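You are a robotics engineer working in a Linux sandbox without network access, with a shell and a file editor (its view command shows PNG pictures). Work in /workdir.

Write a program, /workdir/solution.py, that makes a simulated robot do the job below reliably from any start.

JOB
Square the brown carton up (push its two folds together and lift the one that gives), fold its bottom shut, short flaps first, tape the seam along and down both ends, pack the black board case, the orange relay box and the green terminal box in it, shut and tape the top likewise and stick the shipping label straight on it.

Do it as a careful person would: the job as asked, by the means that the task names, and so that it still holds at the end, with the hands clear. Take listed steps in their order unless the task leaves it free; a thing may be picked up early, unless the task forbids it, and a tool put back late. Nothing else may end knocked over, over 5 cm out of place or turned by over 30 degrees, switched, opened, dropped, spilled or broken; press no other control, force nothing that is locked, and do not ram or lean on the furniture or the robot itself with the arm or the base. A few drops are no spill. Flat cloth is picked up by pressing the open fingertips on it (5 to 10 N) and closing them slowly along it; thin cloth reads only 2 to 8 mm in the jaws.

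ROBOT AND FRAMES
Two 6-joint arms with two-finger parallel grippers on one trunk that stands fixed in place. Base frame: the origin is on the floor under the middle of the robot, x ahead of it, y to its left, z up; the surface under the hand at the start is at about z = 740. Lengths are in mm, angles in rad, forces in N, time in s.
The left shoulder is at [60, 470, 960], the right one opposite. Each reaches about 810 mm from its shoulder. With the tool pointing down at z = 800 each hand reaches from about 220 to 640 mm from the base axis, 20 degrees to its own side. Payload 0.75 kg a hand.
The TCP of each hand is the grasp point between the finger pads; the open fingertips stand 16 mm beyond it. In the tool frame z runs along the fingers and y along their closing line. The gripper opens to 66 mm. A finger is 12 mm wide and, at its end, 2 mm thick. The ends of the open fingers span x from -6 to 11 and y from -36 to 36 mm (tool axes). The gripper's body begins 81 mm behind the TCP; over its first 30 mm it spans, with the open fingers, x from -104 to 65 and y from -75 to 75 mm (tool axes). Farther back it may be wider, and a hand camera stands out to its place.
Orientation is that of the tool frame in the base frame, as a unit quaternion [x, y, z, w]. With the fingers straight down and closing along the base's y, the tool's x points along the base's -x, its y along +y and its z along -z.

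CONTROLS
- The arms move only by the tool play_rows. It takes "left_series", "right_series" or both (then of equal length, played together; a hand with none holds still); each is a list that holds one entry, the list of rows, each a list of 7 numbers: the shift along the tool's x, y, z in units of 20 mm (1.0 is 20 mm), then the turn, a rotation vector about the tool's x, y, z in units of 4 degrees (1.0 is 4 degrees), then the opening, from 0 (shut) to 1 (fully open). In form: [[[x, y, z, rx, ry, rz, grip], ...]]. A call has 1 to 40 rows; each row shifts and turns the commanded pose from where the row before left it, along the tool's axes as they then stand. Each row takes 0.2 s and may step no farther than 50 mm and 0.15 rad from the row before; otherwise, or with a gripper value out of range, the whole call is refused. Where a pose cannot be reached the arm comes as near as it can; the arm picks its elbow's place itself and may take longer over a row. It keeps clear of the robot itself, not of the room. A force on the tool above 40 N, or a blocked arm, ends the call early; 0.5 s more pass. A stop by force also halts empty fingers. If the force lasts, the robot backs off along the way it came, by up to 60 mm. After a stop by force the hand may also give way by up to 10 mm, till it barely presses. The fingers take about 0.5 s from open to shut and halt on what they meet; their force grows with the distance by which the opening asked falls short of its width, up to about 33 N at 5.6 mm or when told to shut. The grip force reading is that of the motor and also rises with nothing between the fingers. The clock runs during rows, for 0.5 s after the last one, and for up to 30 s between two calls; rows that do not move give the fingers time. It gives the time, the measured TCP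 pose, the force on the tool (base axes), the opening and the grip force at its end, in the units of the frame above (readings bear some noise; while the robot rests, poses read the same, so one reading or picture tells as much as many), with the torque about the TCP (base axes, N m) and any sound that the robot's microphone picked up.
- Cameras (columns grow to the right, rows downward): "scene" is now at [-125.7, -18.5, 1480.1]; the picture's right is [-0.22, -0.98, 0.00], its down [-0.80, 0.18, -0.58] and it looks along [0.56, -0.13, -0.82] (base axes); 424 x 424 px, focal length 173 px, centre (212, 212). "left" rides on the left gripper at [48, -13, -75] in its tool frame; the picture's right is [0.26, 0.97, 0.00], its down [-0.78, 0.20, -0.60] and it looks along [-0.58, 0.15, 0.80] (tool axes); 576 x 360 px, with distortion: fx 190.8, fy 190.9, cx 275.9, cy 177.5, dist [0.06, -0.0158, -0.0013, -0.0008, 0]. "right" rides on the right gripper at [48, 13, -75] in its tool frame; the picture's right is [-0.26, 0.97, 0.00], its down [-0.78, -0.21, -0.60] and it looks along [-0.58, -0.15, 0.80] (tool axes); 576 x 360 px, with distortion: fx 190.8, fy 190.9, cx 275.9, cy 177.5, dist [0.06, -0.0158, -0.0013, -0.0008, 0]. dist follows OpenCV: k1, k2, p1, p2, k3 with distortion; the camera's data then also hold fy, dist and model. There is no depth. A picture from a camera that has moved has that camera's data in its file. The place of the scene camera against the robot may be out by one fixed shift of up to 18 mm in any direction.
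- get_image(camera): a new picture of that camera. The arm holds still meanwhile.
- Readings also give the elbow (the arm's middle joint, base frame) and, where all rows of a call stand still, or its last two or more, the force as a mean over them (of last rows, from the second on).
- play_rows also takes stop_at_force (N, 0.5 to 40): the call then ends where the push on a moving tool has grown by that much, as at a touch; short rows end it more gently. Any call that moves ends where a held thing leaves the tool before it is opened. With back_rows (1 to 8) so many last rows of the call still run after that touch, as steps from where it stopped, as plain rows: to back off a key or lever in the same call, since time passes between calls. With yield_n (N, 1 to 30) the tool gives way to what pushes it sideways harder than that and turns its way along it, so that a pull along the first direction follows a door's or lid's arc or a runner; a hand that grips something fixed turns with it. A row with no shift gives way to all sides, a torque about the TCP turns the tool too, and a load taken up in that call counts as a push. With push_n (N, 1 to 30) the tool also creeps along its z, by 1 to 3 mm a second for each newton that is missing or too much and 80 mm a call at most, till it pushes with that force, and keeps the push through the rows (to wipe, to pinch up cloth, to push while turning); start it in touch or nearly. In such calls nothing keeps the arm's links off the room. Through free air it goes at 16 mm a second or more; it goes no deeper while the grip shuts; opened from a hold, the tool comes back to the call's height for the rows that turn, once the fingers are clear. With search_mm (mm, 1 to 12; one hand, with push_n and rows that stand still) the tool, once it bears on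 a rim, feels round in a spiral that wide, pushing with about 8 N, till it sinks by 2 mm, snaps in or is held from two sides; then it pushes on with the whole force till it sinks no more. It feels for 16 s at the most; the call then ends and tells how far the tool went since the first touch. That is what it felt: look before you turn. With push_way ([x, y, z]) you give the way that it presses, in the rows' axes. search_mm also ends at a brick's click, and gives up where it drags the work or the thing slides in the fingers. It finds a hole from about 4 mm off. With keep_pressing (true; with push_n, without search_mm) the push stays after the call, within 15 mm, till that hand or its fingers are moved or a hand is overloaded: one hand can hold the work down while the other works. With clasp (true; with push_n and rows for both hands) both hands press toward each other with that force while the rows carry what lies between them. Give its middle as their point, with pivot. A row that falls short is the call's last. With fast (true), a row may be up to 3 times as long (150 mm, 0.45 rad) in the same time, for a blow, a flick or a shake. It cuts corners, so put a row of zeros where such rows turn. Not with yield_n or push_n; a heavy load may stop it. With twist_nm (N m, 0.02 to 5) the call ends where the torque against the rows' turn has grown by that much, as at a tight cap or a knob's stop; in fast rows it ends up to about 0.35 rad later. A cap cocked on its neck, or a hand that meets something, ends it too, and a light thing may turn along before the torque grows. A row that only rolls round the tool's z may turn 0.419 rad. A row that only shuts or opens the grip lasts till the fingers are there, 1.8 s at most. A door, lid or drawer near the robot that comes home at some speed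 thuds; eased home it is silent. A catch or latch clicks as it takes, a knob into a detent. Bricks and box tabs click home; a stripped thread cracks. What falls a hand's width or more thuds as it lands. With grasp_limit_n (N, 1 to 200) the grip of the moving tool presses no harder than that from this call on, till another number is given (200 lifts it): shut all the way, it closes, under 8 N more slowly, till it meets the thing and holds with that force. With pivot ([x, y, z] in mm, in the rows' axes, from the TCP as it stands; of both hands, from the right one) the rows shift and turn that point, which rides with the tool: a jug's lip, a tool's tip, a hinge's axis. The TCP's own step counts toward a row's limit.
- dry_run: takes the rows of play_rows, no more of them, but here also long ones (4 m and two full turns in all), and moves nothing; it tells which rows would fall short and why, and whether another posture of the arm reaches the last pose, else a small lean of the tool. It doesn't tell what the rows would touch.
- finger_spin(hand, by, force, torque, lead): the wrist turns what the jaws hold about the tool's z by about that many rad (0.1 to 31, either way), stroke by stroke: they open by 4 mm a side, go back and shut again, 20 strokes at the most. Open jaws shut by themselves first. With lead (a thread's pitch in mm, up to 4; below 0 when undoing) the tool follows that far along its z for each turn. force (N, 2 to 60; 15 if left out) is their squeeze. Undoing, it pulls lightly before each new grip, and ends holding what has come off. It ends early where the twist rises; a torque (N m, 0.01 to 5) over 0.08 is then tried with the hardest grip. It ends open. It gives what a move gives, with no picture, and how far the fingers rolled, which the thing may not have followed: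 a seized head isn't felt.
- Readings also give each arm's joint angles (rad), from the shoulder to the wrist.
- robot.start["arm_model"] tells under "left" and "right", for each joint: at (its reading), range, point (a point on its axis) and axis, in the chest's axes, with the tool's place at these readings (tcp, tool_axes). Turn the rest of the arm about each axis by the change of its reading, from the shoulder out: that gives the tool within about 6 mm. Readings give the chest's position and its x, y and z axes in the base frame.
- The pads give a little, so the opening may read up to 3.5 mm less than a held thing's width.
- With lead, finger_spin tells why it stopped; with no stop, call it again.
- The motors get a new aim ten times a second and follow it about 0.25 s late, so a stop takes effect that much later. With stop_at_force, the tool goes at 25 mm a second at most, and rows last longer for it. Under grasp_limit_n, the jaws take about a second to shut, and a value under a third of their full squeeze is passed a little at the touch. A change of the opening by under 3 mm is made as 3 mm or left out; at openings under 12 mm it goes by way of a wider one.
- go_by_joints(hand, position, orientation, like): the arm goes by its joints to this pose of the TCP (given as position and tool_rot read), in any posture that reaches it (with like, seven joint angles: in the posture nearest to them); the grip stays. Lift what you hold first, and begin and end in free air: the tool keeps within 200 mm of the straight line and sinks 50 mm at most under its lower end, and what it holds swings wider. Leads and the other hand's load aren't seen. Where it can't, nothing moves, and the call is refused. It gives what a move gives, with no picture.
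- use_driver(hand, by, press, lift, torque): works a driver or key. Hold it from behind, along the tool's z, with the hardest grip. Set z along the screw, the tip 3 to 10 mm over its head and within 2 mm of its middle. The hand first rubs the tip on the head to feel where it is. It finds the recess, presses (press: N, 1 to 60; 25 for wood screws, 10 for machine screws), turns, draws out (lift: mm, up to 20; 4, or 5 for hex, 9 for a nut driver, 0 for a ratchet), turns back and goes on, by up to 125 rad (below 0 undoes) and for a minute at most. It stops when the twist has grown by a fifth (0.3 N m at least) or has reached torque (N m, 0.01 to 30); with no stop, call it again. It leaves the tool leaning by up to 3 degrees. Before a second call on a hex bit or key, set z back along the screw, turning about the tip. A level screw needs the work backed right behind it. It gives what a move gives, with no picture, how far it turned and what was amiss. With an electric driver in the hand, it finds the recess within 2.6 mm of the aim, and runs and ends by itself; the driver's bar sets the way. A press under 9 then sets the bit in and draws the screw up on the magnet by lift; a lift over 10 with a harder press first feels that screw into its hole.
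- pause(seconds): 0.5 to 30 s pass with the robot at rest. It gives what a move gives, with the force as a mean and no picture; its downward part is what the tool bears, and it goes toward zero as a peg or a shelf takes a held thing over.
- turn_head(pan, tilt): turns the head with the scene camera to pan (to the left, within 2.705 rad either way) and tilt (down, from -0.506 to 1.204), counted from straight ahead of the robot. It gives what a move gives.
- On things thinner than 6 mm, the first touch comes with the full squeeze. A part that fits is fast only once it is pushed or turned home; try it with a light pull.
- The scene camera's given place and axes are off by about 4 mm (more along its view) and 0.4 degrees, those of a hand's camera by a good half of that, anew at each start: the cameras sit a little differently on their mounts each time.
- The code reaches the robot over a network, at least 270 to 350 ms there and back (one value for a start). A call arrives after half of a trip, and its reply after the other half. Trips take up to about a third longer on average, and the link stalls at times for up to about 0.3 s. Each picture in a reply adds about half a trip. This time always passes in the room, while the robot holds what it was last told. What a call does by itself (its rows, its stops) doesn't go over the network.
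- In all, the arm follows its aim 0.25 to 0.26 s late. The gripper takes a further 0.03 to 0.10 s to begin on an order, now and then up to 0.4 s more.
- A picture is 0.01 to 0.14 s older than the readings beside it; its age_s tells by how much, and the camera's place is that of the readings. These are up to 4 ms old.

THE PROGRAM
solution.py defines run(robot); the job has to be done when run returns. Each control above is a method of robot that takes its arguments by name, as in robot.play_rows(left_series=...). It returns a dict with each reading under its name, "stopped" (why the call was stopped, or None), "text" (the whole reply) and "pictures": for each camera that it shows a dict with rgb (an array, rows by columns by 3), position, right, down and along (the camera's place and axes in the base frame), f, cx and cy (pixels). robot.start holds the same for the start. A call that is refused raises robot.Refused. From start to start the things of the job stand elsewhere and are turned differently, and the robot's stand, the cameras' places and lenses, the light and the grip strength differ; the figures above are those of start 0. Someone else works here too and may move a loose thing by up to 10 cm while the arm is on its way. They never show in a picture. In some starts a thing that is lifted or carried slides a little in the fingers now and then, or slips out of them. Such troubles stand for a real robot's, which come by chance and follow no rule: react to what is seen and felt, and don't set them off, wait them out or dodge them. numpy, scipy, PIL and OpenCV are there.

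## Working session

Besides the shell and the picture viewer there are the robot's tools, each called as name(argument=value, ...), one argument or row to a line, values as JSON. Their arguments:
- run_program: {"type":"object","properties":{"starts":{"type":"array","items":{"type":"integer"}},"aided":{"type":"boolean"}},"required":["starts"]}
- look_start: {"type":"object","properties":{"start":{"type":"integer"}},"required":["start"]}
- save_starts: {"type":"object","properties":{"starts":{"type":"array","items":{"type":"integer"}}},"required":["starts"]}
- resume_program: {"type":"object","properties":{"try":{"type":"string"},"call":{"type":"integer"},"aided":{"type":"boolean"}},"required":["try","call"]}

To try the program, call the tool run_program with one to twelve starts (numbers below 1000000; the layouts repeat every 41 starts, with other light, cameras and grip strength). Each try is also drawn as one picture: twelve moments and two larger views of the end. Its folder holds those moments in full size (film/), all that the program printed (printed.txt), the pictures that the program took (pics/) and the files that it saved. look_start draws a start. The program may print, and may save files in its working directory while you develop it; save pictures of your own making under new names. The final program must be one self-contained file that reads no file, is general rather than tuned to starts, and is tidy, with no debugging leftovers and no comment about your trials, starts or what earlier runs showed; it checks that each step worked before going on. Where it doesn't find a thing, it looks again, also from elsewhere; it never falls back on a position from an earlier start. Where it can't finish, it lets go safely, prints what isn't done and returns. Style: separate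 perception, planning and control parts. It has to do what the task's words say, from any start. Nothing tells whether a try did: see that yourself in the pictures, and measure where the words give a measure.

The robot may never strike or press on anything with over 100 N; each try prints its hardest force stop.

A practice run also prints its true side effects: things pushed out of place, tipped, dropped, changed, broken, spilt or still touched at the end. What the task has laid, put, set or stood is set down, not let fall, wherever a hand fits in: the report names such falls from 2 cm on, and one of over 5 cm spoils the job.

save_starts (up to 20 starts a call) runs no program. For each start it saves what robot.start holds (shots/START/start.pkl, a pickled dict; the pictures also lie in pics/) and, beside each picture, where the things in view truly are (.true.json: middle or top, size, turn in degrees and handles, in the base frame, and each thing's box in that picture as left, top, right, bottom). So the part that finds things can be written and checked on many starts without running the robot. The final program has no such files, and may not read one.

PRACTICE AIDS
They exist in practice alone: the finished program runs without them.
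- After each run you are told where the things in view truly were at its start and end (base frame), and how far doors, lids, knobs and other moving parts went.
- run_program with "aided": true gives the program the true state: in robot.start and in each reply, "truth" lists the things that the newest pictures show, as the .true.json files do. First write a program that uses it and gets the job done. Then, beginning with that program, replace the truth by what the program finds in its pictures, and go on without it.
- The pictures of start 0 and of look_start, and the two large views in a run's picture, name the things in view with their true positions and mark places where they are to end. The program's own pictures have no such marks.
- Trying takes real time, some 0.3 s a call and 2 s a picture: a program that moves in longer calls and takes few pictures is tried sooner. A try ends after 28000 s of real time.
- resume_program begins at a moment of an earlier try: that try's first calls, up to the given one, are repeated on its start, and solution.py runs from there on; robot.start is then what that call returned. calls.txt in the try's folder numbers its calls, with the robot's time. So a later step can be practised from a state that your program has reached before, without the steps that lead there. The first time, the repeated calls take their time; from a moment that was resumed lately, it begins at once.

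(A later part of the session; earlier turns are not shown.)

```bash
cd /workdir && cat src/moves.py
```

```text
# ---------------------------------------------------------------- planning: the moves of each step
# A plan is a list of stages, each the arguments of one Rig.move. A first stage is reached through free air.
NO_PUSH = np.zeros(3)
LEVEL = vec(1, 1, 0)
GUN_WEIGHT = 5.5 * Z
SPLAYED = -33                                  # the angle at which the front flap stays once it has been bent out
BESIDE_GUN, BESIDE_LABEL = ((-62, 56), -40, 60, 26), ((-94, 42), 0, 45, 19)     # how the left hand steadies the carton
SLOTS = dict(zip(BOXES, ((-66, -22), (66, 22), (0, 0))))     # where along the carton a box goes, and the hand's lean there


def leaning(toward, degrees):
    """The tool's z when the hand leans that far from upright, toward a side."""
    return -np.cos(np.radians(degrees)) * Z - np.sin(np.radians(degrees)) * toward


def slanting(*leans):
    """The tool's z when the hand leans toward several sides at once, each a side and degrees."""
    return unit(-Z - sum(np.tan(np.radians(degrees)) * toward for toward, degrees in leans))


def fingertips(point, R, pressing=NO_PUSH):
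    """The tool pose with the axes R whose fingertips, pressing that way, touch the point."""
    return Pose(point - R @ (vec(2, 0, 16) + vec(6, 2, 0) * np.tanh(4 * pressing @ R)), R)


def against(waypoints, down, share=1.0):
    """The pushes with which the other hand keeps the carton in place against those of the waypoints."""
    return [-share * LEVEL * push - down * Z for _, push in waypoints]


def plan_dragging(hand, spot, start, end):
    """A hand presses on a spot of the flat carton and draws it along."""
    first, last = (resting(*place) @ spot for place in (start, end))
    home = LEVEL * (SHOULDER[hand] - (first + last) / 2)
    R = axes(leaning(unit(home), np.interp(np.linalg.norm(home), (420, 620), (15, 42))), x=SENSE[hand] * np.cross(home, Z))
    way = [fingertips(resting(*place) @ spot, R, -Z) for place in np.linspace(start, end, 5)]
    return [{hand: (way[0].shifted(70 * Z), 0)}, {hand: [way[0].shifted(14 * Z), way[0], -8 * Z], "pace": 8},
            {hand: way[1:], "pace": 10}, {hand: [NO_PUSH, way[-1].shifted(70 * Z)], "pace": 12}]


def together(plans):
    return [functools.reduce(dict.__or__, stages) for stages in zip(*plans)]


def squared(carton):
    """What squaring makes of a lying carton."""
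    return carton.but(place=place_of(resting(*carton.place) @ Pose(np.interp(carton.angle, (15, 75), (40, 0)) * X)), angle=88)


class Squaring:
    """The parts of squaring a lying carton. It only gives if its folds are pushed together at the height of their creases.

    rise is how much higher than that the right hand has to go."""

    def __init__(self, carton, rise=0.0):
        self.first, self.base, self.rise = carton.angle, resting(*carton.place), rise
        self.along, self.across = self.base.R[:, :2].T

    def fold(self, angle, side):
        shift = np.ptp(np.interp((self.first, angle), (15, 75), (0, 40)))
        return self.base @ (vec(shift + side * LENGTH / 2, 0, BOARD) + (side > 0) * WIDTH * rot(Y, -angle)[:, 0])

    def stop(self, angle, away=0, up=0):
        """The shut left hand on the bench at the left fold."""
        R = axes(leaning(-self.along, 38), x=-self.across)
        return fingertips(self.fold(angle, -1) - (2 + away) * self.along + (up - 2) * Z, R)

    def fork(self, angle, away=0, up=0, lean=30, finger=1):
        """The open right hand with its right fingertip (1) or its left one (-1) at the right fold."""
        R = axes(leaning(self.along, lean), x=-self.across)
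        tip = self.fold(angle, 1) + away * self.along + (up + self.rise - 1) * Z
        return fingertips(tip, R).shifted(-finger * np.sign(self.along @ R[:, 1]) * OPEN / 2 * R[:, 1])

    def feeling(self):
        """Both hands come down beside the folds; those of a flat carton are low enough for both to feel the bench."""
        first, flat = self.first, self.first < 6
        down = (BENCH + 2 - self.fold(first, 1)[2]) * flat
        return [dict(left=(self.stop(first, 13, 70), 0), right=(self.fork(first, 22, 70), OPEN)),
                dict(left=self.stop(first, 10, 12), right=self.fork(first, 13, down + 12), pace=12, settle=1.5),
                dict(left=(self.stop(first, 8), -4 * Z), right=(self.fork(first, 13, down), -6 * Z * flat), pace=4, rest=1)]

    def gripping(self):
        return [dict(right=(self.fork(self.first, 8), NO_PUSH), pace=4, settle=0.8),
                dict(left=(self.stop(self.first), -2 * Z), right=self.fork(self.first), pace=4)] + self.lifting((self.first,))

    def lifting(self, *stretches):
        def stage(angles):
            forces = np.interp(angles, (8, 15, 25, 35, 45, 60), (20, 16, 12, 8, 6, 5))
            downs = np.interp(angles, (8, 15, 60, 88), (-2, 0, 0, 4))
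            return dict(left=[(self.stop(a), force * self.along + min(down, 0) * Z) for a, force, down in zip(angles, forces, downs)],
                        right=[(self.fork(a), force * unit(self.fold(a, -1) - self.fold(a, 1)) - max(down, 0) * Z)
                               for a, force, down in zip(angles, forces, downs)], pace=10)

        return [stage([angle for angle in angles if angle >= self.first]) for angles in stretches if max(angles) >= self.first]

    def opening(self):
        return self.lifting((8,), (15,), (22, 30))

    def giving_up(self):
        return self.lifting((self.first,)) + [
            dict(left=(self.stop(self.first, 10), NO_PUSH), right=(self.fork(self.first, 13), NO_PUSH), pace=6)]

    def finishing(self):
        """Up to square; then the right hand presses on top, the left one leaves, and the carton is bent over and let back."""
        def pressing(angle, down, up=0):
            return self.fork(angle, -64, BOARD + 1 + up, -8, -1), -down * (Z + np.interp(angle, (88, 100), (0.2, 0)) * self.along)

        return self.lifting((35, 45, 60), (75, 88)) + [
            dict(right=[(self.fork(88, lean=3), -4.5 * self.along - 12 * Z), pressing(88, 22)], pace=10),
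            dict(left=[(self.stop(88, 10, 3), NO_PUSH), self.stop(88, 50, 8)], right=[pressing(91, 22), pressing(100, 20)], pace=8),
            dict(left=self.stop(88, 130, 200)),
            dict(right=[pressing(*point) for point in ((110, 13), (120, 10), (130, 10), (136, 17))], pace=8, rest=3),
            dict(right=[pressing(*point) for point in ((135, 6), (120, 4), (105, 1, 3), (90, 0, 12))], pace=8),
            dict(right=self.fork(88, -40, 60, 10, -1))]

    def plan(self):
        return self.feeling() + self.gripping() + self.opening() + self.finishing()


def plan_pinching(carton, along, lean, camera):
    """The right hand takes the back flap by its faces, with its camera above (1) or below (-1)."""
    flap = carton.flap(BACK, carton.upper[BACK])
    z = flap.R @ vec(-np.sin(np.radians(lean)), -np.cos(np.radians(lean)), 0)
    tool = Pose(flap @ vec(along, FLAP - 17, 0) - 16 * z, axes(z, x=camera * flap.R[:, 1]))
    return [dict(right=(tool.shifted(30 * flap.R[:, 1]).backed(20), 30)), dict(right=tool, pace=8, settle=1.5),
            dict(right=0, rest=3, holds=BOARD)]


def standing_poses(carton, goal, shares, lift):
    """The carton's poses on its way from lying to standing on its open top flaps."""
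    poses = [carton.pose.toward(goal.pose, share) for share in shares]
    for pose, tilt in zip(poses, np.radians(90 * np.array(shares))):
        pose.p[2] = BENCH + lift + BOTTOM_UP * np.sin(tilt) + (WIDTH / 2 + BOARD) * np.cos(tilt)
    return poses


def plan_standing(carton, goal):
    pinching = plan_pinching(carton, 25, 52, 1)
    grip = carton.pose.inv() @ pinching[1]["right"]

    def stage(shares, lift, pace):
        return dict(right=[pose @ grip for pose in standing_poses(carton, goal, shares, lift)], pace=pace)

    return pinching + [stage([0], 20, 6), stage(np.linspace(0.1, 0.5, 5), 20, 12), stage(np.linspace(0.6, 1, 5), 20, 12),
                       stage([1], 3, 4) | dict(holds=BOARD)]


def plan_shifting(carton, tool, goal):
    """The right hand, at tool on the back flap, takes the standing carton to the goal."""
    end = goal.pose @ carton.pose.inv() @ tool
    lift = 15 * Z * (carton.stance == BOTTOM_UP)
    return [dict(right=[(tool.shifted(lift), NO_PUSH), end.shifted(lift), end], pace=8, turn=2, holds=BOARD)]


def on_flap(carton, side, fold, out, along, R, share=0.8, outside=1):
    """Fingertips on an upper flap, `out` from its crease, and the push that bends the crease that far."""
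    flap = carton.flap(side, fold)
    pressing = outside * flap.R[:, 2]
    moment = share * (350 if side in (LEFT, RIGHT) else 520) * np.clip(outside * fold / 12, 0, 1)
    return fingertips(flap @ vec(along, out, -outside * BOARD / 2), R, pressing), moment / out * pressing


def from_end(carton, side, lean):
    outward = -carton.wall(side).R[:, 2]
    return axes(leaning(outward, lean), x=outward)


SHORT_FOLDS = (((0, 62, 1), (12, 62, 1), (30, 62, 1)), ((45, 60, 0.8), (60, 58, 0.8)), ((80, 52, 0.7), (97, 49, 0.6)))


def pulled_square(held):
    """The standing carton once its back flap has been drawn sideways and out; else the left flap would jam."""
    place = place_of(held.pose @ Pose(-WIDTH / 2 * np.cos(np.radians(held.angle)) * X))
    return held.but(place=place, angle=90, upper=(0, 0, -7 if held.stance == UPRIGHT else min(held.upper[BACK], 0), 0))


def plan_straddling(held, holder):
    """The right hand, at holder on the back flap, pulls the carton square; the left one pinches that flap to feel where it is."""
    carton = pulled_square(held)
    before, flap = (state.flap(BACK, state.upper[BACK]) for state in (held, carton))
    tool = fingertips(flap @ vec(-70, FLAP - 15, 0), from_end(carton, LEFT, 48))
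    return [dict(left=(tool.shifted(35 * Z), 34)), dict(right=(flap @ before.inv() @ holder, -4 * Z), pace=4, turn=3),
            dict(left=tool, pace=8), dict(left=0, rest=2, holds=BOARD)]


def plan_left_flap(carton, miss=0.0):
    """The left hand, astride the back flap, which it has felt to be miss farther back, folds the left flap in and takes the hold over.

    It pushes close to the back wall, as a push farther from it would shear a carton with an open bottom."""
    def at(fold, out, share):
        return on_flap(carton, LEFT, fold, out, (WIDTH + BOARD) / 2 + miss, from_end(carton, LEFT, 48), share)

    ready, ways = at(-24, 62, 0)[0], [[at(*fold) for fold in folds] for folds in SHORT_FOLDS]
    above = ready.shifted(42 * Z)
    return ([dict(left=40 if carton.stance == UPRIGHT else 27, rest=1),
             dict(left=[above.shifted(55 * carton.pose.R[:, 0]), above, ready], pace=10)]
            + [dict(left=way, right=against(way, 4), pace=8, within=20) for way in ways]
            + [dict(left=at(88.5, 51, 0.35), pace=8), dict(left=0, rest=2, holds=BOARD), dict(right=(30, NO_PUSH), rest=1)])


def sprung(carton):
    """The carton as its upper flaps spring back when the hands leave them."""
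    front, right, back, left = carton.upper
    short = 88 if front > 40 else 45
    return carton.but(upper=(min(front, 48), min(right, short), 48 if back > 42 else min(back, 10), min(left, short)))


def leaned_flap(carton, tool, fold):
    """Where a tool that pinches the upright back flap is when that has been folded so far."""
    return carton.flap(BACK, fold) @ carton.flap(BACK, 0).inv() @ tool


def plan_right_flap(carton, holder):
    """The right hand folds the right flap in; the left one, at holder, leans the back flap over both short ones."""
    def at(fold, out, share):
        return on_flap(carton, RIGHT, fold, out, np.interp(fold, (20, 70), (-15, 10)), from_end(carton, RIGHT, 45), share)

    ways = [[at(*fold) for fold in folds] for folds in SHORT_FOLDS]
    return ([dict(right=(at(-22, 62, 0)[0], 0))] + [dict(right=way, left=against(way, 7), pace=8, within=24) for way in ways]
            + [dict(left=[(leaned_flap(carton, holder, fold), -7 * Z) for fold in (10, 20, 30, 38)], turn=3),
               dict(right=(ways[-1][-1][0].backed(90), NO_PUSH), pace=12)])


def plan_front_flap(carton, holder):
    """The right hand folds the front flap down and keeps it there; the left one makes way, then lets go of the back flap."""
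    outward, rightward = -carton.wall(FRONT).R[:, 2], carton.pose.R[:, 0]

    def stage(*folds):
        way = []
        for fold, out, lean, share in folds:
            z = slanting((outward, lean), (rightward, 40))
            way.append(on_flap(carton, FRONT, fold, out, -35, axes(z, y=np.cross(z, rightward)), share))
        return dict(right=way, left=against(way, 7), pace=8)

    ready, upright = stage((-20, 62, 25, 0))["right"][0][0], [leaned_flap(carton, holder, fold) for fold in (-10, -20, -32)]
    splay = SPLAYED * (carton.stance == UPRIGHT)
    return [dict(right=(ready.shifted(splay * (0.2 * Z - 1.3 * outward)), 0)), dict(right=ready, pace=8),
            stage((0, 62, 25, 1), (12, 62, 25, 1), (30, 62, 25, 1), (42, 60, 22, 0.8)), dict(left=upright, turn=3),
            stage((60, 58, 18, 0.8), (75, 55, 12, 0.8), (90, 52, 8, 0.8)),
            dict(right=-15 * Z, left=NO_PUSH), dict(left=26, rest=1), dict(left=upright[-1].backed(80), pace=12)]


def astride_seam(carton, fold):
    """The open left hand with one fingertip on the back flap; when that is down, the other is on the front flap."""
    flap, out = carton.flap(BACK, fold), np.interp(fold, (20, 45, 70, 90), (60, 55, 48, 42.6))
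    R = from_end(carton, LEFT, 45)
    return (Pose(flap @ vec(-55, out, -BOARD / 2) - 34 * carton.pose.R[:, 1] - R @ vec(8, 0, 16), R),
            416 / out * np.clip((fold - 15) / 25, 0, 1) * flap.R[:, 2])


def plan_back_flap(carton):
    """The left hand folds the back flap down and holds both long flaps."""
    ready = astride_seam(carton, min(5, carton.upper[BACK] - 10))[0]
    ways = [[astride_seam(carton, fold) for fold in folds] for folds in ((20, 35, 50), (65, 80, 90))]
    return ([dict(left=(ready.shifted(40 * Z), OPEN)), dict(left=ready, pace=10, within=9), dict(left=ready, settle=1.5)]
            + [dict(left=way, right=against(way, 15, 0.5), pace=8) for way in ways] + [dict(left=-22 * Z, right=-5 * Z)])


def plan_holding(carton):
    """The left hand presses both long flaps down, which have been folded before."""
    tool = astride_seam(carton, 90)[0]
    return [dict(left=(tool.shifted(85 * Z), OPEN)), dict(left=(tool.shifted(25 * Z), -12 * Z), pace=6),
            dict(left=(tool, -22 * Z), pace=6)]


def plan_steadying(carton, spot, heading, lean, force):
    """The shut left hand presses on a spot of the shut carton's top."""
    R = axes(leaning(carton.pose.R @ rot(Z, heading) @ -X, lean), x=-Z)
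    tool = fingertips(carton.top @ vec(*spot, 0), R, -Z)
    return [dict(left=(tool.shifted(30 * Z), 0)), dict(left=tool, pace=6), dict(left=-force * Z)]


def gun_raised(gun, roll, pitch=0, yaw=0):
    """The gun rolled up on the edge of its side plate, then raised and swung about its nose."""
    return gun.turned(rot(Z, yaw) @ rot(gun.R[:, 1], pitch) @ rot(gun.R[:, 0], roll), gun @ vec(141, -62, 0))


def plan_gun_grasp(gun, roll, grip=GUN_GRIP):
    tool = gun @ grip
    tool = tool.turned(rot(gun.R[:, 0], roll), tool.p).shifted(0.3 * max(roll - 6, 0) * Z)
    return [dict(right=(tool.backed(70), 42)), dict(right=tool.backed(8), pace=10, settle=1.5), dict(right=tool, pace=5),
            dict(right=0, rest=3, holds=22)]


def plan_gun_sliding(gun, goal):
    grasp = plan_gun_grasp(gun, 0, GUN_GRIP @ Pose(R=rot(Z, 180)))
    end = goal @ gun.inv() @ grasp[2]["right"]
    return grasp + [dict(right=(end, 2 * Z), pace=8, turn=2, holds=22), dict(right=(42, NO_PUSH), rest=2),
                    dict(right=end.backed(70), pace=12)]


def gun_over(roller, way, pitch):
    """The gun on edge with its roller at that point, going that way; its nose points back (0), down (90) or ahead (180)."""
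    nose = leaning(way, 90 - pitch)
    R = np.column_stack([nose, np.cross(np.cross(Z, way), nose), np.cross(Z, way)])
    return Pose(roller - R @ ROLLER, R)


def roller_at(carton, grip, s, z, pitch, push=(0, 0), lead=0):
    """The waypoint for the roller s along the seam, leftward, and z above it; lead makes up for the grip's give."""
    way = -carton.pose.R[:, 0]
    tool = gun_over(carton.top.p + s * way + z * Z, way, pitch) @ grip
    return tool.turned(rot(np.cross(Z, way), -lead), tool.p), GUN_WEIGHT + push[0] * way + push[1] * Z


def plan_gun_lifting(gun, carton):
    """The gun would pivot in the fingers by its weight; so its nose stays on the bench till it stands on edge and hangs steeply."""
    raising = [gun_raised(gun, *angles) @ GUN_GRIP for angles in ((20,), (45,), (60,), (68, 12, -20), (78, 28, -40))]
    carrying = [roller_at(carton, GUN_GRIP, *point) for point in ((-220, 10, 100), (-150, 60, 95))]
    return [dict(right=[(tool, 3 * Z) for tool in raising], turn=4),
            dict(right=[(raising[-1].shifted(40 * Z), GUN_WEIGHT)] + carrying, holds=22)]


def plan_gun_laying(gun, carton, roll):
    """The way back from above the carton, to lay the gun down at its place."""
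    raising, carrying = (stage["right"][::-1] for stage in plan_gun_lifting(gun, carton))
    tool = gun @ GUN_GRIP
    tool = tool.turned(rot(gun.R[:, 0], roll), tool.p).shifted(0.7 * roll * Z)
    return [dict(right=carrying, holds=22), dict(right=raising[0], pace=5), dict(right=raising[1:] + [(tool, NO_PUSH)], turn=4),
            dict(right=42, rest=2), dict(right=tool.backed(70), pace=12)]


def plan_rolling(carton, grip, legs, rise=0.0, down=22):
    """Take the roller through some lists of points, raised by so much, while the left hand holds the carton down and against it."""
    ways = [[roller_at(carton, grip, s, z + rise, *rest) for s, z, *rest in leg] for leg in legs]
    return [dict(right=way, left=against(way, down), pace=6, turn=3, holds=22) for way in ways]


def tape_strokes():
    """The roller's strokes, each as its way there through the air and its legs; the last way takes it off over the blade.

    The fingers can hold the gun only on its way down an end. So one strip goes from the top down the right end,
    and the other overlaps it along the whole seam and goes down the left end. The stroke that has no way goes on
    from the one before, once the left hand has made room for it."""
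    def down(way, *points):
        z, pitch = points[0]
        first, *rest = [(124 * way, z, pitch, (-8 * way, -3.4), -2 * way) for z, pitch in points]
        return [[(138 * way, z + 2, pitch), (127 * way, z + 2, pitch), first], rest[:2], rest[2:]]

    def along(pitch, lead, start, *stops):
        way = np.sign(stops[0] - start)
        return [[(start, 22, pitch), (start, 13, pitch, (0, -3), lead / 2), (start, 10, pitch, (0, -12), lead)],
                *([(s, 10, 84 + 20 * way, (1.5 + 4.5 * way, -12))] for s in stops)]

    return [([(-50, 40, 76), (-50, 22, 76)], along(76, 0, -50, -64, -88)),
            ([(-92, 20, 68), (-125, 20, 100), (-136, 5, 130), (-138, -9, 142)], down(-1, (-11, 142), (-17, 142), (-32, 142), (-45, 142))),
            ([(-136, -40, 142), (-136, 5, 125), (-128, 24, 110), (-104, 22, 98)], along(98, -2, -104, -90, -58, -27, 5)),
            ([], along(98, -2, -9, 5, 34, 62, 86, 98)),
            ([(100, 20, 100), (125, 20, 70), (136, 5, 40), (138, -13, 22)], down(1, (-15, 22), (-21, 22), (-32, 24), (-47, 27))),
            ([(135, -44, 40), (190, -48, 70), (240, -40, 88), (200, 50, 80), (100, 70, 85)], [])]


def turning_pose(carton, goal, share, lift):
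    """The carton on its way over: the axes that it has when upright."""
    tilt, level = np.pi * share, resting(*carton.place).toward(resting(*goal.place), min(1, 2.5 * share))
    height = (BOTTOM_UP if share < 0.5 else UPRIGHT) * abs(np.cos(tilt)) + (WIDTH / 2 + BOARD) * np.sin(tilt)
    return level @ Pose((lift + height) * Z, rot(X, 180 * (1 + share)))


def clasping(stage, carrying):
    """Both hands close in on the carton's ends, lift it, go through the stages that carry it, set it down and leave.

    stage makes a stage from shares of the way, the lift, the hands' push and their gap to the carton."""
    return ([stage([0], 25, 0, 30), stage([0], 0, 0, 15, settle=1.5), stage([0], 0, 0, pace=6), stage([0], 0), stage([0], 15, pace=6)]
            + [stage(shares, 15, pace=10, turn=3) for shares in carrying]
            + [stage([1], 1, pace=4), stage([1], 1, 0), stage([1], 25, 0, 30, pace=8), stage([1], 90, 0, 40)])


def plan_turning(carton, goal):
    """Clasp the carton and turn it over."""
    def stage(shares, lift, push=10, gap=0, **manner):
        for hand in HANDS:
            manner[hand] = []
            for share in shares:
                hold = turning_pose(carton, goal, share, lift) @ Pose(12 * Z, rot(X, 20 * (hand == "left")))
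                inward, tilt = -SENSE[hand] * hold.R[:, 0], np.radians(14 * (2 * share - 1))
                R = axes(np.cos(tilt) * inward - np.sin(tilt) * hold.R[:, 2], x=-hold.R[:, 2])
                manner[hand].append((fingertips(hold.p - (LENGTH / 2 + BOARD + gap) * inward, R, inward), OPEN, push * inward))
        return manner

    return clasping(stage, np.linspace(0.05, 1, 20).reshape(4, 5))


def plan_carrying(carton, goal):
    """Clasp the shut carton from above and carry it to the goal. The fingers' narrow sides would slip, so their backs bear on it."""
    def stage(shares, lift, push=10, gap=0, **manner):
        for hand, side in zip(HANDS, (LEFT, RIGHT)):
            manner[hand] = []
            for held in (carton.but(place=carton.place + share * (goal.place - carton.place)) for share in shares):
                wall = held.wall(side)
                inward, R = wall.R[:, 2], axes(leaning(-wall.R[:, 2], 32), x=-held.pose.R[:, 1])
                manner[hand].append((fingertips(wall @ vec(0, 12 + lift, -BOARD / 2 - gap), R, inward), 0, push * inward))
        return manner

    return clasping(stage, [np.linspace(0.2, 1, 5)])


def plan_splaying(carton):
    """While the right hand holds the back flap, the left one bends the front flap out, which makes room for packing."""
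    inward = carton.wall(FRONT).R[:, 2]
    R = axes(slanting((inward, 5), (-carton.pose.R[:, 0], 46)), x=-inward)

    def way(*folds):
        return [on_flap(carton, FRONT, fold, 62, 45, R, share, -1) for fold, share in folds]

    ready = way((0, 0))[0][0].shifted(18 * inward)
    ways = [way((0, 1), (-12, 1), (-24, 1)), way((-36, 1), (-48, 1)), way((-60, 1)), way((-50, 0.4), (-35, 0), (-15, 0))]
    return ([dict(left=(ready.shifted(40 * Z), 0)), dict(left=ready, pace=10)]
            + [dict(left=points, right=against(points, 6), pace=6) for points in ways]
            + [dict(left=ways[-1][-1][0].shifted(50 * Z), right=NO_PUSH)])


def box_grip(end, lean, camera, offset, height=10):
    """The tool's pose on a box: leaning toward an end, its camera on that side (1) or the other, offset away from that end."""
    return fingertips(vec(-end * offset, 0, height), axes(leaning(end * X, lean), x=camera * end * X))


def packing_grip(box, end):
    return box_grip(end, 22, 1, box.size[0] / 2 - 16, 12)


def plan_picking(hand, box, pose, grip):
    tool = pose @ grip
    return [{hand: (tool.shifted(65 * Z), OPEN)}, {hand: tool.shifted(28 * Z), "pace": 10, "settle": 1.5},
            {hand: tool, "pace": 6, "within": 7}, {hand: 0, "rest": 2, "holds": box.size[1]},
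            {hand: (tool.shifted(50 * Z), 1.5 * Z), "pace": 10, "holds": box.size[1]}]


def plan_placing(hand, box, pose, grip):
    tool = pose @ grip
    return [{hand: tool.shifted(50 * Z)}, {hand: tool.shifted(12 * Z), "pace": 10, "settle": 1.5, "holds": box.size[1]},
            {hand: tool, "pace": 4}, {hand: (OPEN, NO_PUSH), "rest": 2}, {hand: tool.shifted(65 * Z)}]


def in_carton(carton, box, grip, x, lean, lift):
    """The pose of a box that lies across the carton, x along it and rolled by lean, with the fingers near the front wall."""
    pose = Pose((0, box.size[0] / 2 - 63, 0), rot(Z, 90 * np.sign(grip.R[0, 0])))
    pose = pose.turned(rot(Y, -lean), pose @ grip @ vec(2, 0, 16))
    lowest = points_on(placed(pose, box.hull))[:, 2].min()
    return carton.pose @ pose.shifted(vec(x, 0, lift - lowest + SUNK + BOARD / 2 - HEIGHT / 2))


def plan_packing(carton, box, grip):
    (x, lean), width = SLOTS[box.name], box.size[1]
    above, inside, *down = (in_carton(carton, box, grip, share * x, tilt * lean, lift) @ grip
                            for share, tilt, lift in ((0, 0, 190), (0, 0, 45), (0.5, 0.8, 25), (1, 1, 10), (1, 1, 2)))
    return [dict(right=(above, 1.5 * Z)), dict(right=inside, pace=10, holds=width), dict(right=down[:2], pace=6, turn=3),
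            dict(right=down[2], pace=4), dict(right=(width + 12, NO_PUSH), rest=3), dict(right=down[2].backed(28), pace=6),
            dict(right=[inside, above], pace=12)]


def label_grip(pitch, turn):
    """The tool's pose on the label's end, fingers above and below; the hand comes from turn degrees to the left."""
    R = rot(Y, pitch) @ rot(Z, -turn) @ axes(X, x=Y)
    return fingertips(vec(14 - LABEL.size[0] / 2, 0, 0), R)


def plan_label_taking(feeder, turn):
    label = feeder @ LABEL_ON_FEEDER
    tool, out = label @ label_grip(15, turn), -label.R[:, 0]
    return [dict(left=(tool.backed(45), 24)), dict(left=tool.backed(20), pace=8, settle=1.5), dict(left=tool, pace=6),
            dict(left=0, rest=3), dict(left=tool.shifted(40 * out + 12 * Z), pace=5),
            dict(left=[tool.shifted(70 * out + 55 * Z), tool.shifted(70 * out + 110 * Z)], pace=8)]


def label_goal(carton):
    return carton.top @ Pose(30 * Y)


def over_label(label, s, z, opening, force=0):
    """The right hand's fingertips z above the laid label and s along it."""
    return fingertips(label @ vec(s, 0, z), axes(leaning(label.R[:, 0], 35), x=label.R[:, 0])), opening, -force * Z


def plan_label_laying(label, turn):
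    """The left hand lays the label from its drooping end on; the right one holds it while the left one slips out."""
    def held(s, z, pitch):
        return (label @ label_grip(pitch, turn)).shifted(label.R @ vec(s, 0, z))

    return ([dict(left=(held(14, 75, 15), 0), right=over_label(label, 105, 55, 50))]
            + [dict(left=held(*point), pace=5) for point in ((13, 48, 15), (7, 30, 18), (2, 15, 21), (0, 3, 23))]
            + [dict(right=[over_label(label, 40, 20, 50), over_label(label, 40, 0, 50), over_label(label, 40, 0, 50, 6)], pace=6),
               dict(right=[over_label(label, 40, 8, 50), over_label(label, 5, 12, 50), over_label(label, 5, 0, 50, 6)], pace=6),
               dict(left=(held(0, 9, 23), 12), rest=2), dict(left=held(0, 11, 23).shifted(-35 * label.R[:, 0]), pace=4),
               dict(left=held(-80, 60, 23)), dict(right=over_label(label, 5, 25, 50))])


def plan_label_pressing(label):
    """The right hand draws its fingertips over the whole label."""
    strokes = [dict(right=[over_label(label, -52, 12, opening), over_label(label, -52, 0, opening, 6),
                           over_label(label, 52, 0, opening, 6), over_label(label, 52, 12, opening)], pace=8) for opening in (64, 36, 10)]
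    return [dict(right=over_label(label, 5, 25, 50))] + strokes + [dict(right=over_label(label, 80, 70, OPEN))]
```

```bash
cd /workdir && cat src/dev.py && cat v/show.py && cat v/tapes.py && cat v/seamend.py
```

```text
# ---------------------------------------------------------------- dev only
import pickle, glob, os, io, time, traceback, builtins
np.set_printoptions(precision=1,suppress=True,linewidth=200)
SHAPES={s.name:s for s in (FEEDER,GUN,LABEL)}|{n+'+'*i:s for n,ss in BOXES.items() for i,s in enumerate(ss)}
TRUE_NAME={GUN:'blue tape gun'}
class _P(pickle.Pickler):
    def persistent_id(s,o):
        if isinstance(o,Shape): return ('shape',[k for k,s in SHAPES.items() if s is o][0])
        if isinstance(o,type) and o.__name__ in ('Pose','Carton','Arm','BenchMap','Layout','World'): return ('class',o.__name__)
class _U(pickle.Unpickler):
    def persistent_load(s,k): return SHAPES[k[1]] if k[0]=='shape' else globals()[k[1]]
def dumps(o): f=io.BytesIO(); _P(f,4).dump(o); return f.getvalue()
def loads(b): return _U(io.BytesIO(b)).load()
def snapshot(job,full=True):
    rest={k:v for k,v in job.__dict__.items() if k not in ('rig','eyes','hands','world','left','right') and not callable(v) and (full or k!='layout')}
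    return dumps(({h:a.__dict__ for h,a in job.rig.arms.items()},(job.rig.mounts,job.rig.gains),job.world,rest))
def restore(job,b):
    arms,m,world,rest=loads(b)
    if isinstance(m,dict): job.rig.mounts=m
    else: job.rig.mounts,job.rig.gains=m
    for h in HANDS: job.rig.arms[h].__dict__.update(arms[h])
    job.world.__dict__.update(world.__dict__); job.__dict__.update(rest)
    if job.layout: job.layout.world=job.world
def run_dir(run):
    ds=glob.glob('/workdir/runs/*'); num=lambda d:int(os.path.basename(d).split('_')[0])
    if '_' in run and not run.startswith('_'): a,b=run.split('_'); return [d for d in ds if num(d)==int(a) and d.endswith('_start'+b.replace('start',''))][0]
    if run.startswith('_'): ds=[d for d in ds if d.endswith('_start'+run[1:])]
    elif run!='last': ds=[d for d in ds if num(d)==int(run)]
    return max(ds,key=num)
def records(run,upto=10**9):
    """all records of a run, with those of the runs it was resumed from"""
    f=open(run_dir(run)+'/calls.pkl','rb')
    try:
        while 1:
            r=pickle.load(f)
            if r[0]=='parent': yield from records(r[2],min(upto,r[1]))
            elif r[1]>upto: return
            else: yield r
    except (EOFError,pickle.UnpicklingError): pass
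LOG=None
SNAP=lambda n,job:False
def log(*a): builtins.print(*a,file=LOG,flush=True)
I_=lambda v:'('+' '.join('%.0f'%x for x in v)+')'
class Tap:
    def __init__(s,robot,start,old={},n=0):
        s.robot,s.start,s.old,s.n=robot,start,old,n; s.Refused=robot.Refused if robot else RuntimeError
        s.out=open('calls.pkl','wb') if robot else open(os.devnull,'wb'); s.warned=False; s.reply=None
    def put(s,*r): pickle.dump(r,s.out); s.out.flush()
    def snap(s,cams=('scene','left','right')):
        if s.robot is None or s.n+1 in s.old: return
        for c in cams: r=s.robot.get_image(camera=c); s.n+=1; s.put('call',s.n,'get_image',dict(camera=c,auto=True),r)
        log('!#%d auto pictures'%s.n)
    def __getattr__(s,name):
        def f(**kw):
            s.reply=None
            while s.n+1 in s.old and s.old[s.n+1][1].get('auto'): s.n+=1; s.put('call',s.n,*s.old[s.n])
            s.live=s.n+1 not in s.old
            if s.n+1 in s.old:
                n0,k0,r=s.old.pop(s.n+1) if s.robot else s.old[s.n+1]
                if n0!=name or k0.get('camera')!=kw.get('camera'): raise SystemExit('replay: call %d is %s, was %s'%(s.n+1,name,n0))
                for k in kw:
                    if not s.warned and k.endswith('series') and (k not in k0 or np.shape(kw[k])!=np.shape(k0[k]) or np.abs(np.array(kw[k])-k0[k]).max()>.02): log('! replay differs from call',s.n+1); s.warned=True
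                kw=k0
            elif s.robot is None: raise SystemExit('end of record')
            else: r=getattr(s.robot,name)(**kw)
            s.n+=1; s.put('call',s.n,name,kw,r); s.reply=r
            return r
        return f
def true_carton(T,seen):
    A=[];B=[]
    for n,v in (('front bottom flap',-X),('front top flap',X),('back bottom flap',X),('back top flap',-X),('left wall',-Y),('back wall',-Y)):
        n='brown carton '+n
        if n in seen: A.append(v); B.append(T[n]['axis'])
    if 'brown carton' not in seen or len(A)<2 or np.linalg.matrix_rank(A)<2: return None
    R=Rotation.align_vectors(B,A)[0].as_matrix(); th=T['brown carton left wall']['now']; F=Pose(vec(*T['brown carton']['centre'])+1.6*R[:,2],R)
    return F,Pose(F@vec(75*np.cos(np.radians(th)),0,75*np.sin(np.radians(th))),R),th
def instrument(job,tap):
    rig,eyes,W=job.rig,job.eyes,job.world; T={}; said={}; S=dict(seen=set(),t=0)
    def state():
        o=''
        for n in sorted(S['seen']):
            t=T[n]
            if 'now' in t and n not in('brown carton back wall','brown carton right wall') and abs(t['now']-said.get(n,0))>(1.5 if 'wall' in n else 3): said[n]=t['now']; o+=' '+''.join(w[0] for w in n.split()[2:-1]).upper()+('w=%.0f' if 'wall' in n else '=%.0f')%t['now']
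            if 'now' not in t and 'centre' in t and 'yaw' in t:
                v=np.r_[t['centre'],t['yaw'],t.get('tilt',0)]
                if np.abs(v-said.get(n,0)).max()>2.5 and not (n=='blue tape gun' and 'right' in W.loads): o+=' |%s %s y%d t%s'%(n.split()[-1 if n[:2] in('br','sh','la') or 'gun' in n else 0],I_(t['centre']),t['yaw'],t.get('tilt')); said[n]=v
        return o
    call0=rig.call
    def call(name,**kw):
        targets={h:a.target for h,a in rig.arms.items()}
        try: return call0(name,**kw)
        finally:
            r=tap.reply
            if r:
                for t in r.get('truth') or []: T[t['name']]=t
                S['seen']={t['name'] for t in r.get('truth') or []}; S['t']=r.get('time_s',S['t'])
                extra=[l for l in r['text'].split('\n') if not l.startswith(('time_s','left_','right_','chest','head','left joints','right joints','stops so far','stopped in'))] if name!='get_image' else []
                o='#%d'%tap.n+(' '+kw['camera'] if name=='get_image' else ' J' if name!='play_rows' else '')
                for h,a in rig.arms.items():
                    if h+'_series' in kw or kw.get('hand')==h:
                        m=a.pose; o+=' %s%s e%s%.0f'%(h[0].upper(),I_(m.p),I_(m.p-targets[h].p),m.gap(targets[h])[1])+(' F%s'%I_(r[h+'_wrist_force']) if a.push.any() or r['stopped'] else '')+(' g%.1f'%a.gap if a.gap>a.opening+.8 else '')
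                log(('!' if extra or r['stopped'] else '')+o+state(),*[e[:160] for e in extra],(r['stopped'] or '')[:70])
                if name=='play_rows' and (r['stopped'] or len(next(iter(kw.values()))[0])<40 and any(h+'_series' in kw and a.pose.gap(targets[h])[0]>20 for h,a in rig.arms.items())) or SNAP(tap.n,job): tap.snap()
    rig.call=call
    def told(name,args,r):
        if name in('carton','flat_carton','calibrate'):
            c=W.carton; o='' if c is None else '%s %s a%.0f %s'%({LYING:'ly',BOTTOM_UP:'bu',UPRIGHT:'up'}[c.stance],I_(c.place),c.angle,I_(c.upper)); t=true_carton(T,S['seen'])
            if t and c: F,B,th=t; o+=' err%s a%.0f'%(I_(np.r_[(c.pose.p-B.p),wrap(c.place[2]-place_of(B)[2])]),th)
            if name=='calibrate': o+=' '+' '.join(I_(10*np.degrees(a.zero)) for a in rig.arms.values())+I_(rig.mounts['scene'].p)
            return o
        if name in('thing','closely'):
            shs=[a for a in args if isinstance(a,Shape)]; sh=([s for s in shs if s in W.places]+shs)[0]; p=W.places.get(sh); n=TRUE_NAME.get(sh,sh.name); o=sh.name.split()[0]+(str(BOXES[sh.name].index(sh) or '') if isinstance(sh,Box) else '')
            if p: o+=I_(place_of(p))
            if p and n in S['seen']: d=place_of(p)-vec(*T[n]['centre'][:2],T[n]['yaw']+90*(sh is FEEDER)); d[2]=wrap(d[2],sh.period); o+=' err'+I_(d)
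            return o
        if name=='gun_grip': d=r.inv()@GUN_GRIP; return I_(d.p)+I_(np.degrees(rotvec(d.R)))
        if name=='bench': return 'near %.0f left %.0f leaflet %s'%(W.map.near,W.map.left,I_(W.map.leaflet[0].p))
        return ' '.join(a for a in args if isinstance(a,str))
    scores=[]
    def scored(name):
        g=globals()[name]; g=getattr(g,'plain',g)
        def w(*a,**k): r=g(*a,**k); scores.append('%s%.2f'%(name[0],r[1])); return r
        w.plain=g; globals()[name]=w
    for name in ('search','fit_carton','fit_thing','fit_gun_grip'): scored(name)
    def watch(name):
        g=getattr(eyes,name)
        def w(*a,**k):
            n0=tap.n; before=snapshot(job,False); t0=time.process_time(); scores.clear(); r=g(*a,**k)
            tap.put('eye',tap.n,name,n0,dumps(([x.camera if isinstance(x,View) else None if name=='calibrate' else x for x in a],k)),before,snapshot(job,False),bool(a) and isinstance(a[0],View))
            log('*%d %s'%(tap.n,name),told(name,a,r),'' if r is True or r is None or isinstance(r,Pose) else 'NO' if r is False or r is np.False_ else '' if r is np.True_ else np.round(r,2) if np.ndim(r)==0 and not isinstance(r,Carton) else '',*scores,'%.0fs'%(time.process_time()-t0) if time.process_time()-t0>2 else ''); return r
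        setattr(eyes,name,w)
    for name in vars(Eyes):
        if name not in('seeing','views') and not name.startswith('_'): watch(name)
    def say(*a): log('!',*a)
    globals()['print']=say; job.T,job.S=(lambda:T),(lambda:S)
    return S
def dev_run(robot,run=None,step=0,call=None,stop=None,tap=None):
    """run from the beginning of a step of an earlier try, replaying up to call"""
    global LOG
    LOG=open('log.txt','w') if robot else None
    state=None
    if run:
        old={}
        for r in records(run,call if call is not None else 10**9):
            if r[0]=='start': start=r[2]
            if r[0]=='step' and r[2]==step: n,state=r[1],r[3]; old={}; 
            if r[0]=='call' and state and (call is not None or robot is None): old[r[1]]=r[2:]
        tap=Tap(robot,start,old,n); tap.put('parent',n,run)
    else: tap=Tap(robot,robot.start); tap.put('start',0,robot.start)
    job=Job(tap); S=instrument(job,tap)
    if state: restore(job,state)
    steps=job.steps()
    def marked(i,what,f):
        first=[True]
        def w():
            if first: first.pop(); tap.put('step',tap.n,i,snapshot(job))
            log('@%d %s (#%d, %.0f s, cpu %.0f)'%(i,what,tap.n,S['t'],time.process_time()))
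            if i==stop: raise SystemExit
            try: f()
            except Trouble:
                log('! at',' < '.join('%s:%d'%(x.name,x.lineno) for x in traceback.extract_tb(__import__('sys').exc_info()[2])[::-1] if x.name not in('w','call'))[:170]); raise
            if i==1: log('* layout',*(I_(getattr(job.layout,k)) for k in('flat','work','pack')))
        return what,w
    job.steps=lambda:[marked(i,*s) for i,s in enumerate(steps)][step:]
    try: globals().get('experiment',Job.run)(job)
    except SystemExit as e: log('! exit',e)
    except Exception: log('!',traceback.format_exc()); raise
    log('@end (#%d, %.0f s, cpu %.0f)'%(tap.n,S['t'],time.process_time()))
    return job
"""show.py RUN cols scale calls... [o]  (o: overlay what the world held after the look); a:b ranges; cameras by s/l/r suffix"""
import sys; sys.path.insert(0,'/workdir/v')
from lib import *
run,cols,sc=sys.argv[1],int(sys.argv[2]),float(sys.argv[3]); a=sys.argv[4:]; over='o' in a; zoom=[float(x[1:]) for x in a if x[0]=='z']; at=[vec(*map(float,x[1:].split(','))) for x in a if x[0]=='@']
a=[x for x in a if x[0] not in 'oz@']
def want(n,cam):
    for x in a:
        c=x[-1] if x[-1] in 'slr' else None; x=x.rstrip('slr')
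        if (c is None or c==cam[0]) and (int(x.split(':')[0] or 0)<=n<=int(x.split(':')[1] or 9999) if ':' in x else int(x)==n): return True
pics={}; after={}
for r in records(run):
    if r[0]=='start': start0=r[2]
    if r[0]=='call' and r[2]=='get_image' and want(r[1],r[3]['camera']): pics[r[1]]=(r[3]['camera'],r[4]['pictures'][r[3]['camera']])
    if r[0]=='eye':
        for n in range(r[3],r[1]+1):
            if n in pics and (n>r[3] or r[7]): after[n]=r[6]
W,H=int(576*sc),int(360*sc); ims=[]
for n,(cam,p) in pics.items():
    im=p['rgb']; M=np.array([[sc,0,(sc-1)/2],[0,sc,(sc-1)/2]]); v=View(p); focus=at[0] if at else vec(420,-150,800)
    if n in after:
        job=Job(types.SimpleNamespace(start=start0)); restore(job,after[n]); v=View(p,job.rig.mounts[cam],job.rig.arms.get(cam))
    if cam=='scene' or zoom:
        u=v.project(focus[None])[0]; k=W/(p['f']*(1000 if cam=='scene' and not zoom else zoom[0])/np.linalg.norm(focus-v.pose.p)); M=np.array([[k,0,W/2-k*u[0]],[0,k,H/2-k*u[1]]])
    if cam!='scene' and p['down'][2]>-.3: M=-M; M[:,2]+=(W,H)
    im=cv2.warpAffine(im,M,(W,H),flags=cv2.INTER_CUBIC)
    if over and n in after:
        Wd=job.world; models=[s.painted(pose) for s,pose in Wd.places.items()]+[s.painted(job.rig.arms[h].pose@g.inv()) for h,(s,g) in Wd.loads.items()]+([Wd.carton.painted()] if Wd.carton else [])
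        for m in models:
            for paint in m:
                o=Outline(m,paint,v.pose.p,[],8.); P=o.points[(o.points-v.pose.p)@v.pose.R[:,2]>10]
                for u in v.project(P)@M[:,:2].T+M[:,2]: cv2.circle(im,tuple(map(int,u.round())),1,(255,0,0),-1)
    cv2.putText(im,'#%d %s'%(n,cam[0]),(4,14),0,.5,(255,255,0),1,cv2.LINE_AA); ims.append(im)
tile(ims,min(cols,len(ims))); print(list(pics))
"""tapes.py RUN...: each taping pass in short: r rip, S snap, . silent, | new look; with the roller's z force and miss"""
import sys,glob,re,os
for run in sys.argv[1:]:
  for d in sorted(glob.glob('/workdir/runs/%03d_*'%int(run))):
    o=''; step=''
    for l in open(d+'/log.txt'):
        if l.startswith('@'): step=l.split()[0]
        if step not in('@5','@12'): continue
        if 'gun_grip' in l: o+=' | '
        elif m:=re.search(r'L\(.*R\(.*e\(\S+ \S+ (\S+)\)\d+ F\(\S+ \S+ (\S+)\)',l):
            if o: o+=('S' if 'snap' in l else '')+('r%s '%m[2] if 'rip' in l else '.%s '%m[2] if int(m[2])>3 or o.count('|')==3 else '.')
        elif 'share scene tape' in l: print(os.path.basename(d)[1:].replace('start',''),step,o,l.split()[-1]); o=''
import sys; sys.path.insert(0,'/workdir/v')
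from lib import *
import os
for run in sys.argv[1:]:
  for d in sorted(glob.glob('/workdir/runs/%03d_*'%int(run))):
    name=os.path.basename(d); last=None
    for r in records(name):
        if r[0]=='start': start0=r[2]
        if r[0]=='call' and r[2]=='get_image' and r[3]['camera']=='scene': last=r[4]['pictures']['scene']
        if r[0]=='eye' and r[2]=='carton':
            job=Job(types.SimpleNamespace(start=start0)); restore(job,r[6]); W=job.world
            if W.loads.get('right',(0,))[0] is not GUN: continue
            roller=W.carton.top.inv()@(job.right.target@W.loads['right'][1].inv()@ROLLER)
            if roller[0]>-125: continue
            v=job.eyes.seeing(View(last,job.rig.mounts['scene'],None,job.rig.gains['scene']),Carton)
            print(name,r[1],'bu' if W.carton.stance==BOTTOM_UP else 'up',*['%d:%s'%(s,'%.1f'%share_of(v,W.carton.top@lattice((-s,0,1),(-10,10,5),(0,0,1)),'tape')) for s in range(60,112,5)],flush=True)
```

```bash
cd /workdir && python3 v/tapes.py 079 2>/dev/null; python3 v/tapes.py 076 2>/dev/null
```

```text
79_13 @5  | .r12 r3 r5 .. | .r-2 r2 ... | .-10 Sr8 r6 r6 r6 r3 r5 r5 r4 .7 .-5 .-2  | .r-5 r-2 .S.. 1.0
79_13 @12  | .r10 r5 r1 .. | .r1 r3 Sr3 .. | .-13 Sr11 r8 r2 r6 r10 .9 .8 S.6 .0 .-7  | .r15 .18 .16 .15 .10 .14 S.. | .r-9 .Sr0 Sr-9 . 0.57
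79_13 @12  | .r11 r6 r2 .. | .r1 Sr3 ... | .-12 Sr10 r5 r2 r2 r8 r7 .7 .5 .7 .-2 S.-1  | .r-8 Sr-2 r2 S.. 0.76
79_14 @5  | .r10 r4 r3 .. | .r-4 r2 ... | .-11 Sr10 r7 r1 r3 r4 r4 .2 .4 .4 .-4 .-1  | .Sr-7 r1 r-5 S.. 0.86
79_14 @5  | .r8 r3 r4 .. | .r-1 r1 ... | .-11 Sr8 r7 r3 r4 r6 r3 r4 r3 .5 .-5 .-2  | .r-5 r-4 r-6 S.. 1.0
79_14 @12  | .r12 r4 r2 .. | .r-0 r3 Sr3 .. | .-13 Sr8 r7 r-1 r5 r5 r6 r9 r3 .7 .-3 .-1  | .r-8 r2 Sr2 Sr-8 . 1.0
79_15 @5  | .r10 r6 r5 .. | .r-6 r1 ... | .-8 Sr9 r6 r2 r9 r7 r7 r6 r5 .6 .-4 .-2  | .r-8 .r1 S.. 1.0
79_15 @12  | .r14 r8 r5 .. | .r-0 r2 Sr3 .. | .-13 Sr10 r8 r7 r7 r6 r6 r6 r7 .8 .-3 .-0  | .r-8 r-2 Sr-9 S.. 1.0
79_19 @5  | .r11 r4 r4 .. | .r-5 r2 ... | .-12 Sr6 r7 r5 r8 r6 r6 .8 .7 .-0 S.-4 .-2  | .r-9 r0 .S.. 0.76
79_19 @5  | .r11 r5 r4 .. | .r-8 r1 ... | .-13 r6 r7 r2 r8 r5 .4 .5 .6 .7 S.-6  | .r11 r10 .7 .8 .8 .9 S.. | .r-8 r2 r2 S.. 0.76
79_20 @5  | .r10 r8 r4 .. | .r-7 r1 ... | .-10 Sr9 r7 r8 r3 r5 r4 r4 r6 .0 .-4 .-2  | .r-7 r-2 r-8 S.. 1.0
79_20 @12  | .r11 r7 r1 .. | .r-3 r3 Sr2 .. | .-13 Sr10 r10 r5 r3 r8 r9 r9 r9 r9 .-2 .0  | .r-8 r1 Sr2 S.. 1.0
79_25 @5  | .r10 r4 r4 .. | .r-3 r1 ... | .-7 Sr8 r9 r2 r6 r7 r5 r6 r5 .4 .-5 .-2  | .r-8 r2 r-1 S.. 1.0
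79_25 @12  | .r14 r6 r3 .. | .r1 r2 Sr2 .. | .-14 Sr10 r8 r2 r5 r7 r7 r4 .6 .5 .-2 .1  | .Sr-9 r1 Sr1 Sr-8 . 0.86
79_25 @12  | .r7 r6 r1 .. | .r3 r3 Sr3 .. | .-14 Sr8 r8 r1 r6 r8 r7 r5 r6 .8 .-2 .-0  | .r-10 r2 Sr1 S.. 1.0
79_26 @5  | .r9 r4 r5 .. | .r-4 r1 ... | .-11 Sr10 r7 r9 r8 r4 r5 r5 r5 .8 .-6 .-2  | .r-6 r-1 r-7 S.. 1.0
79_26 @12  | .r9 r7 r1 .. | .r1 r2 Sr2 .. | .-13 Sr7 r9 r7 r2 r7 r6 r8 r5 .8 .-2 .1  | .r-8 r1 Sr0 S.. 1.0
79_27 @5  | .r12 r5 r6 .. | .r-7 r2 ... | .-12 Sr11 r8 r2 r2 r6 r5 r5 r5 .0 .-4 .-2  | .r-7 r1 r0 S.. 1.0
79_3 @5  | .r9 r4 r4 .. | .r1 r2 ... | .-10 r11 r6 r2 r1 r1 r2 r6 r4 .6 .-5 .-3  | .r-7 r-7 .S.. 1.0
79_31 @5  | .r10 r5 r5 .. | .r-4 r2 ... | .-11 Sr10 r5 r2 r6 r6 r5 r6 r6 .5 .-5 .-2  | .r-7 .r-7 S.. 1.0
79_31 @12  | .r10 r6 r0 .. | .r2 r3 Sr4 .. | .-13 Sr10 r8 r11 r5 r8 r6 r7 r6 .9 .-2 .1  | .r-8 r4 Sr-1 S.. 1.0
79_36 @5  | .r11 r6 r4 .. | .r-4 r2 ... | .-12 Sr7 r4 r9 r4 r6 r7 r5 r7 .8 .-3 .-2  | .r-8 r2 .S.. 1.0
79_36 @12  | .r12 r7 r1 .. | .r-1 r4 Sr4 .. | .-15 Sr-0 r2 .1 .-1 .2 .2  | .r14 r7 r3 .. | .r2 r3 Sr3 .. | .Sr8 r7 r9 r7 r9 .7 .6 .6 .8 . | .r13 r10 .7 .7 .11 S... | .r-10 r1 Sr2 S.. 0.67
79_36 @12  | .r14 r7 r4 .. | .r1 r3 Sr2 .. | .-13 Sr9 r9 r8 r2 r4 .7 .6 .5 .7 .-9  | .r9 r9 r7 r10 .10 .10 .. | .Sr-9 r1 Sr2 S.. 0.86
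79_38 @5  | .r9 r4 r2 .. | .r-5 r2 ... | .-11 Sr7 r5 r10 r2 r7 r5 r4 r4 .6 .-4 .-2  | .r-6 r-6 .S.. 1.0
79_38 @12  | .r10 r7 r1 .. | .r1 Sr2 r3 .. | .-12 Sr7 r7 r10 r7 r8 .10 r8 r12 .12 .-2 .0  | .r-9 r-2 Sr-9 S.. 1.0
76_0 @5  | .r12 r4 r4 .. | .r-7 r2 ... | .-11 Sr8 r7 r3 r5 r6 r8 .8 r4 .-0 .4  | r-4 r-2 .6 .6 r2 ....4 . | .r8 r4 r4 .. | .r-5 r2 ... | .Sr9 r7 r2 r5 r6 r6 r6 .8 r-3 . | .r-8 r2 r0 S.. 1.0
76_0 @12  | .r8 r7 r2 .. | .r-2 r2 Sr2 .. | .-13 Sr10 r7 r4 r9 r6 r8 r5 r6 .-2 .-1  | .r-8 r1 Sr3 S.. 1.0
76_10 @5  | .r11 r4 r5 .. | .r-4 r2 ... | .-12 Sr8 r6 r9 r4 .4 r6 r4 r4 .-4 .-3  | .r-7 .r-1 S.. 1.0
76_10 @12  | .r10 r6 r2 .. | .r0 r3 Sr3 r-11 . | .-13 Sr5 r8 r6 r7 r7 r6 r6 r8 .-2 .0  | .r-8 r0 Sr-1 S.. 1.0
76_16 @5  | .r11 r4 r3 .. | .r-5 r2 ... | .-10 Sr7 r6 r2 r5 r5 r7 r5 r7 .-4 .-2  | .r-6 r-1 r-8 S.. 1.0
76_16 @12  | .r11 r6 r2 .. | .r0 r3 Sr2 .. | .-12 Sr10 r5 r8 r8 r6 r7 r5 .9 .-2 .-0  | .r-8 r2 Sr1 S.. 1.0
76_18 @5  | .r10 r3 r4 .. | .r-4 ..S.. | .-11 r10 r5 r1 r-0 r0 r5 .3 .6 .-4 .-3  | .Sr-7 .r-8 S.. 0.86
76_18 @5  | .r11 r2 r4 .. | .r-6 r3 ... | .-12 Sr11 r8 r11 r8 r5 r6 r7 r7 .-5 .-2  | .r-7 .r-8 S.. 1.0
76_18 @12  | .r13 r4 r0 .. | .r-4 Sr3 r4 .. | .-16 Sr12 r9 r2 r8 r8 r8 r7 .11 .-2 .1  | .r-12 .Sr5 S.. 1.0
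76_25 @5  | .r8 r4 r3 .. | .r-3 r2 ... | Sr-11 .8 r6 r1 r6 r6 r7 r6 r5 .-4 .-2  | .r-8 r2 r1 S.. 1.0
76_25 @12  | .r12 r6 r1 .. | .r-1 r4 Sr2 .. | .-13 Sr9 r6 r2 r3 r6 r7 r6 r6 .-2 .1  | .r-10 r2 Sr1 S.. 1.0
76_4 @5  | .r11 r6 r5 .. | .r-3 r1 ... | .-11 Sr7 r10 r9 r8 r8 r8 r8 r9 .-4 .-2  | .r-7 .r-4 S.. 1.0
76_4 @12  | .r10 r9 r4 .. | .r-0 r3 Sr3 .. | .-12 Sr6 r10 r12 r6 r9 r11 r5 .11 .-1 .-0  | .r-10 r2 Sr-0 S.. 1.0
76_6 @5  | .r10 r4 r4 .. | .r-0 r3 ... | .-12 Sr13 r10 r9 r5 r7 r7 r4 r7 .-4 .-3  | .r-5 r-2 r-8 S.. 1.0
76_6 @12  | .r12 r6 r-1 .. | .r2 Sr3 r3 .. | .-14 Sr11 r4 r7 r4 r3 r7 r7 r8 .-3 .1  | .r-10 .Sr-0 Sr-8 . 1.0
76_7 @5  | .r10 r5 r3 .. | .r-4 ..S.. | .-11 r8 r7 r9 r6 r6 r6 r7 r9 .-4 .-3  | .r-8 r-6 .S.. 1.0
76_7 @12  | .r10 r8 r0 .. | .r1 Sr3 r3 .. | .-13 Sr10 r7 r7 r8 r7 r7 r6 .10 .-3 .1  | .r-10 r-0 Sr-10 S.. 1.0
76_8 @5  | .r10 r3 r5 .. | .r-8 r3 ... | .-11 Sr7 r4 r3 r6 r5 .5 .6 .1 .-6  | .r14 r5 r9 .6 .....7 . | .r10 r5 r3 .. | .r-5 r1 ... | .r8 r7 r3 r5 r6 r6 r2 r3 .. | .r-7 r4 .S.. 1.0
76_8 @12  | .r11 r7 r2 .. | .r0 r2 Sr3 .. | .-14 Sr6 r4 r6 r7 r4 r7 r6 r6 .-3 .-1  | .r-10 r1 Sr-0 S.. 1.0
```

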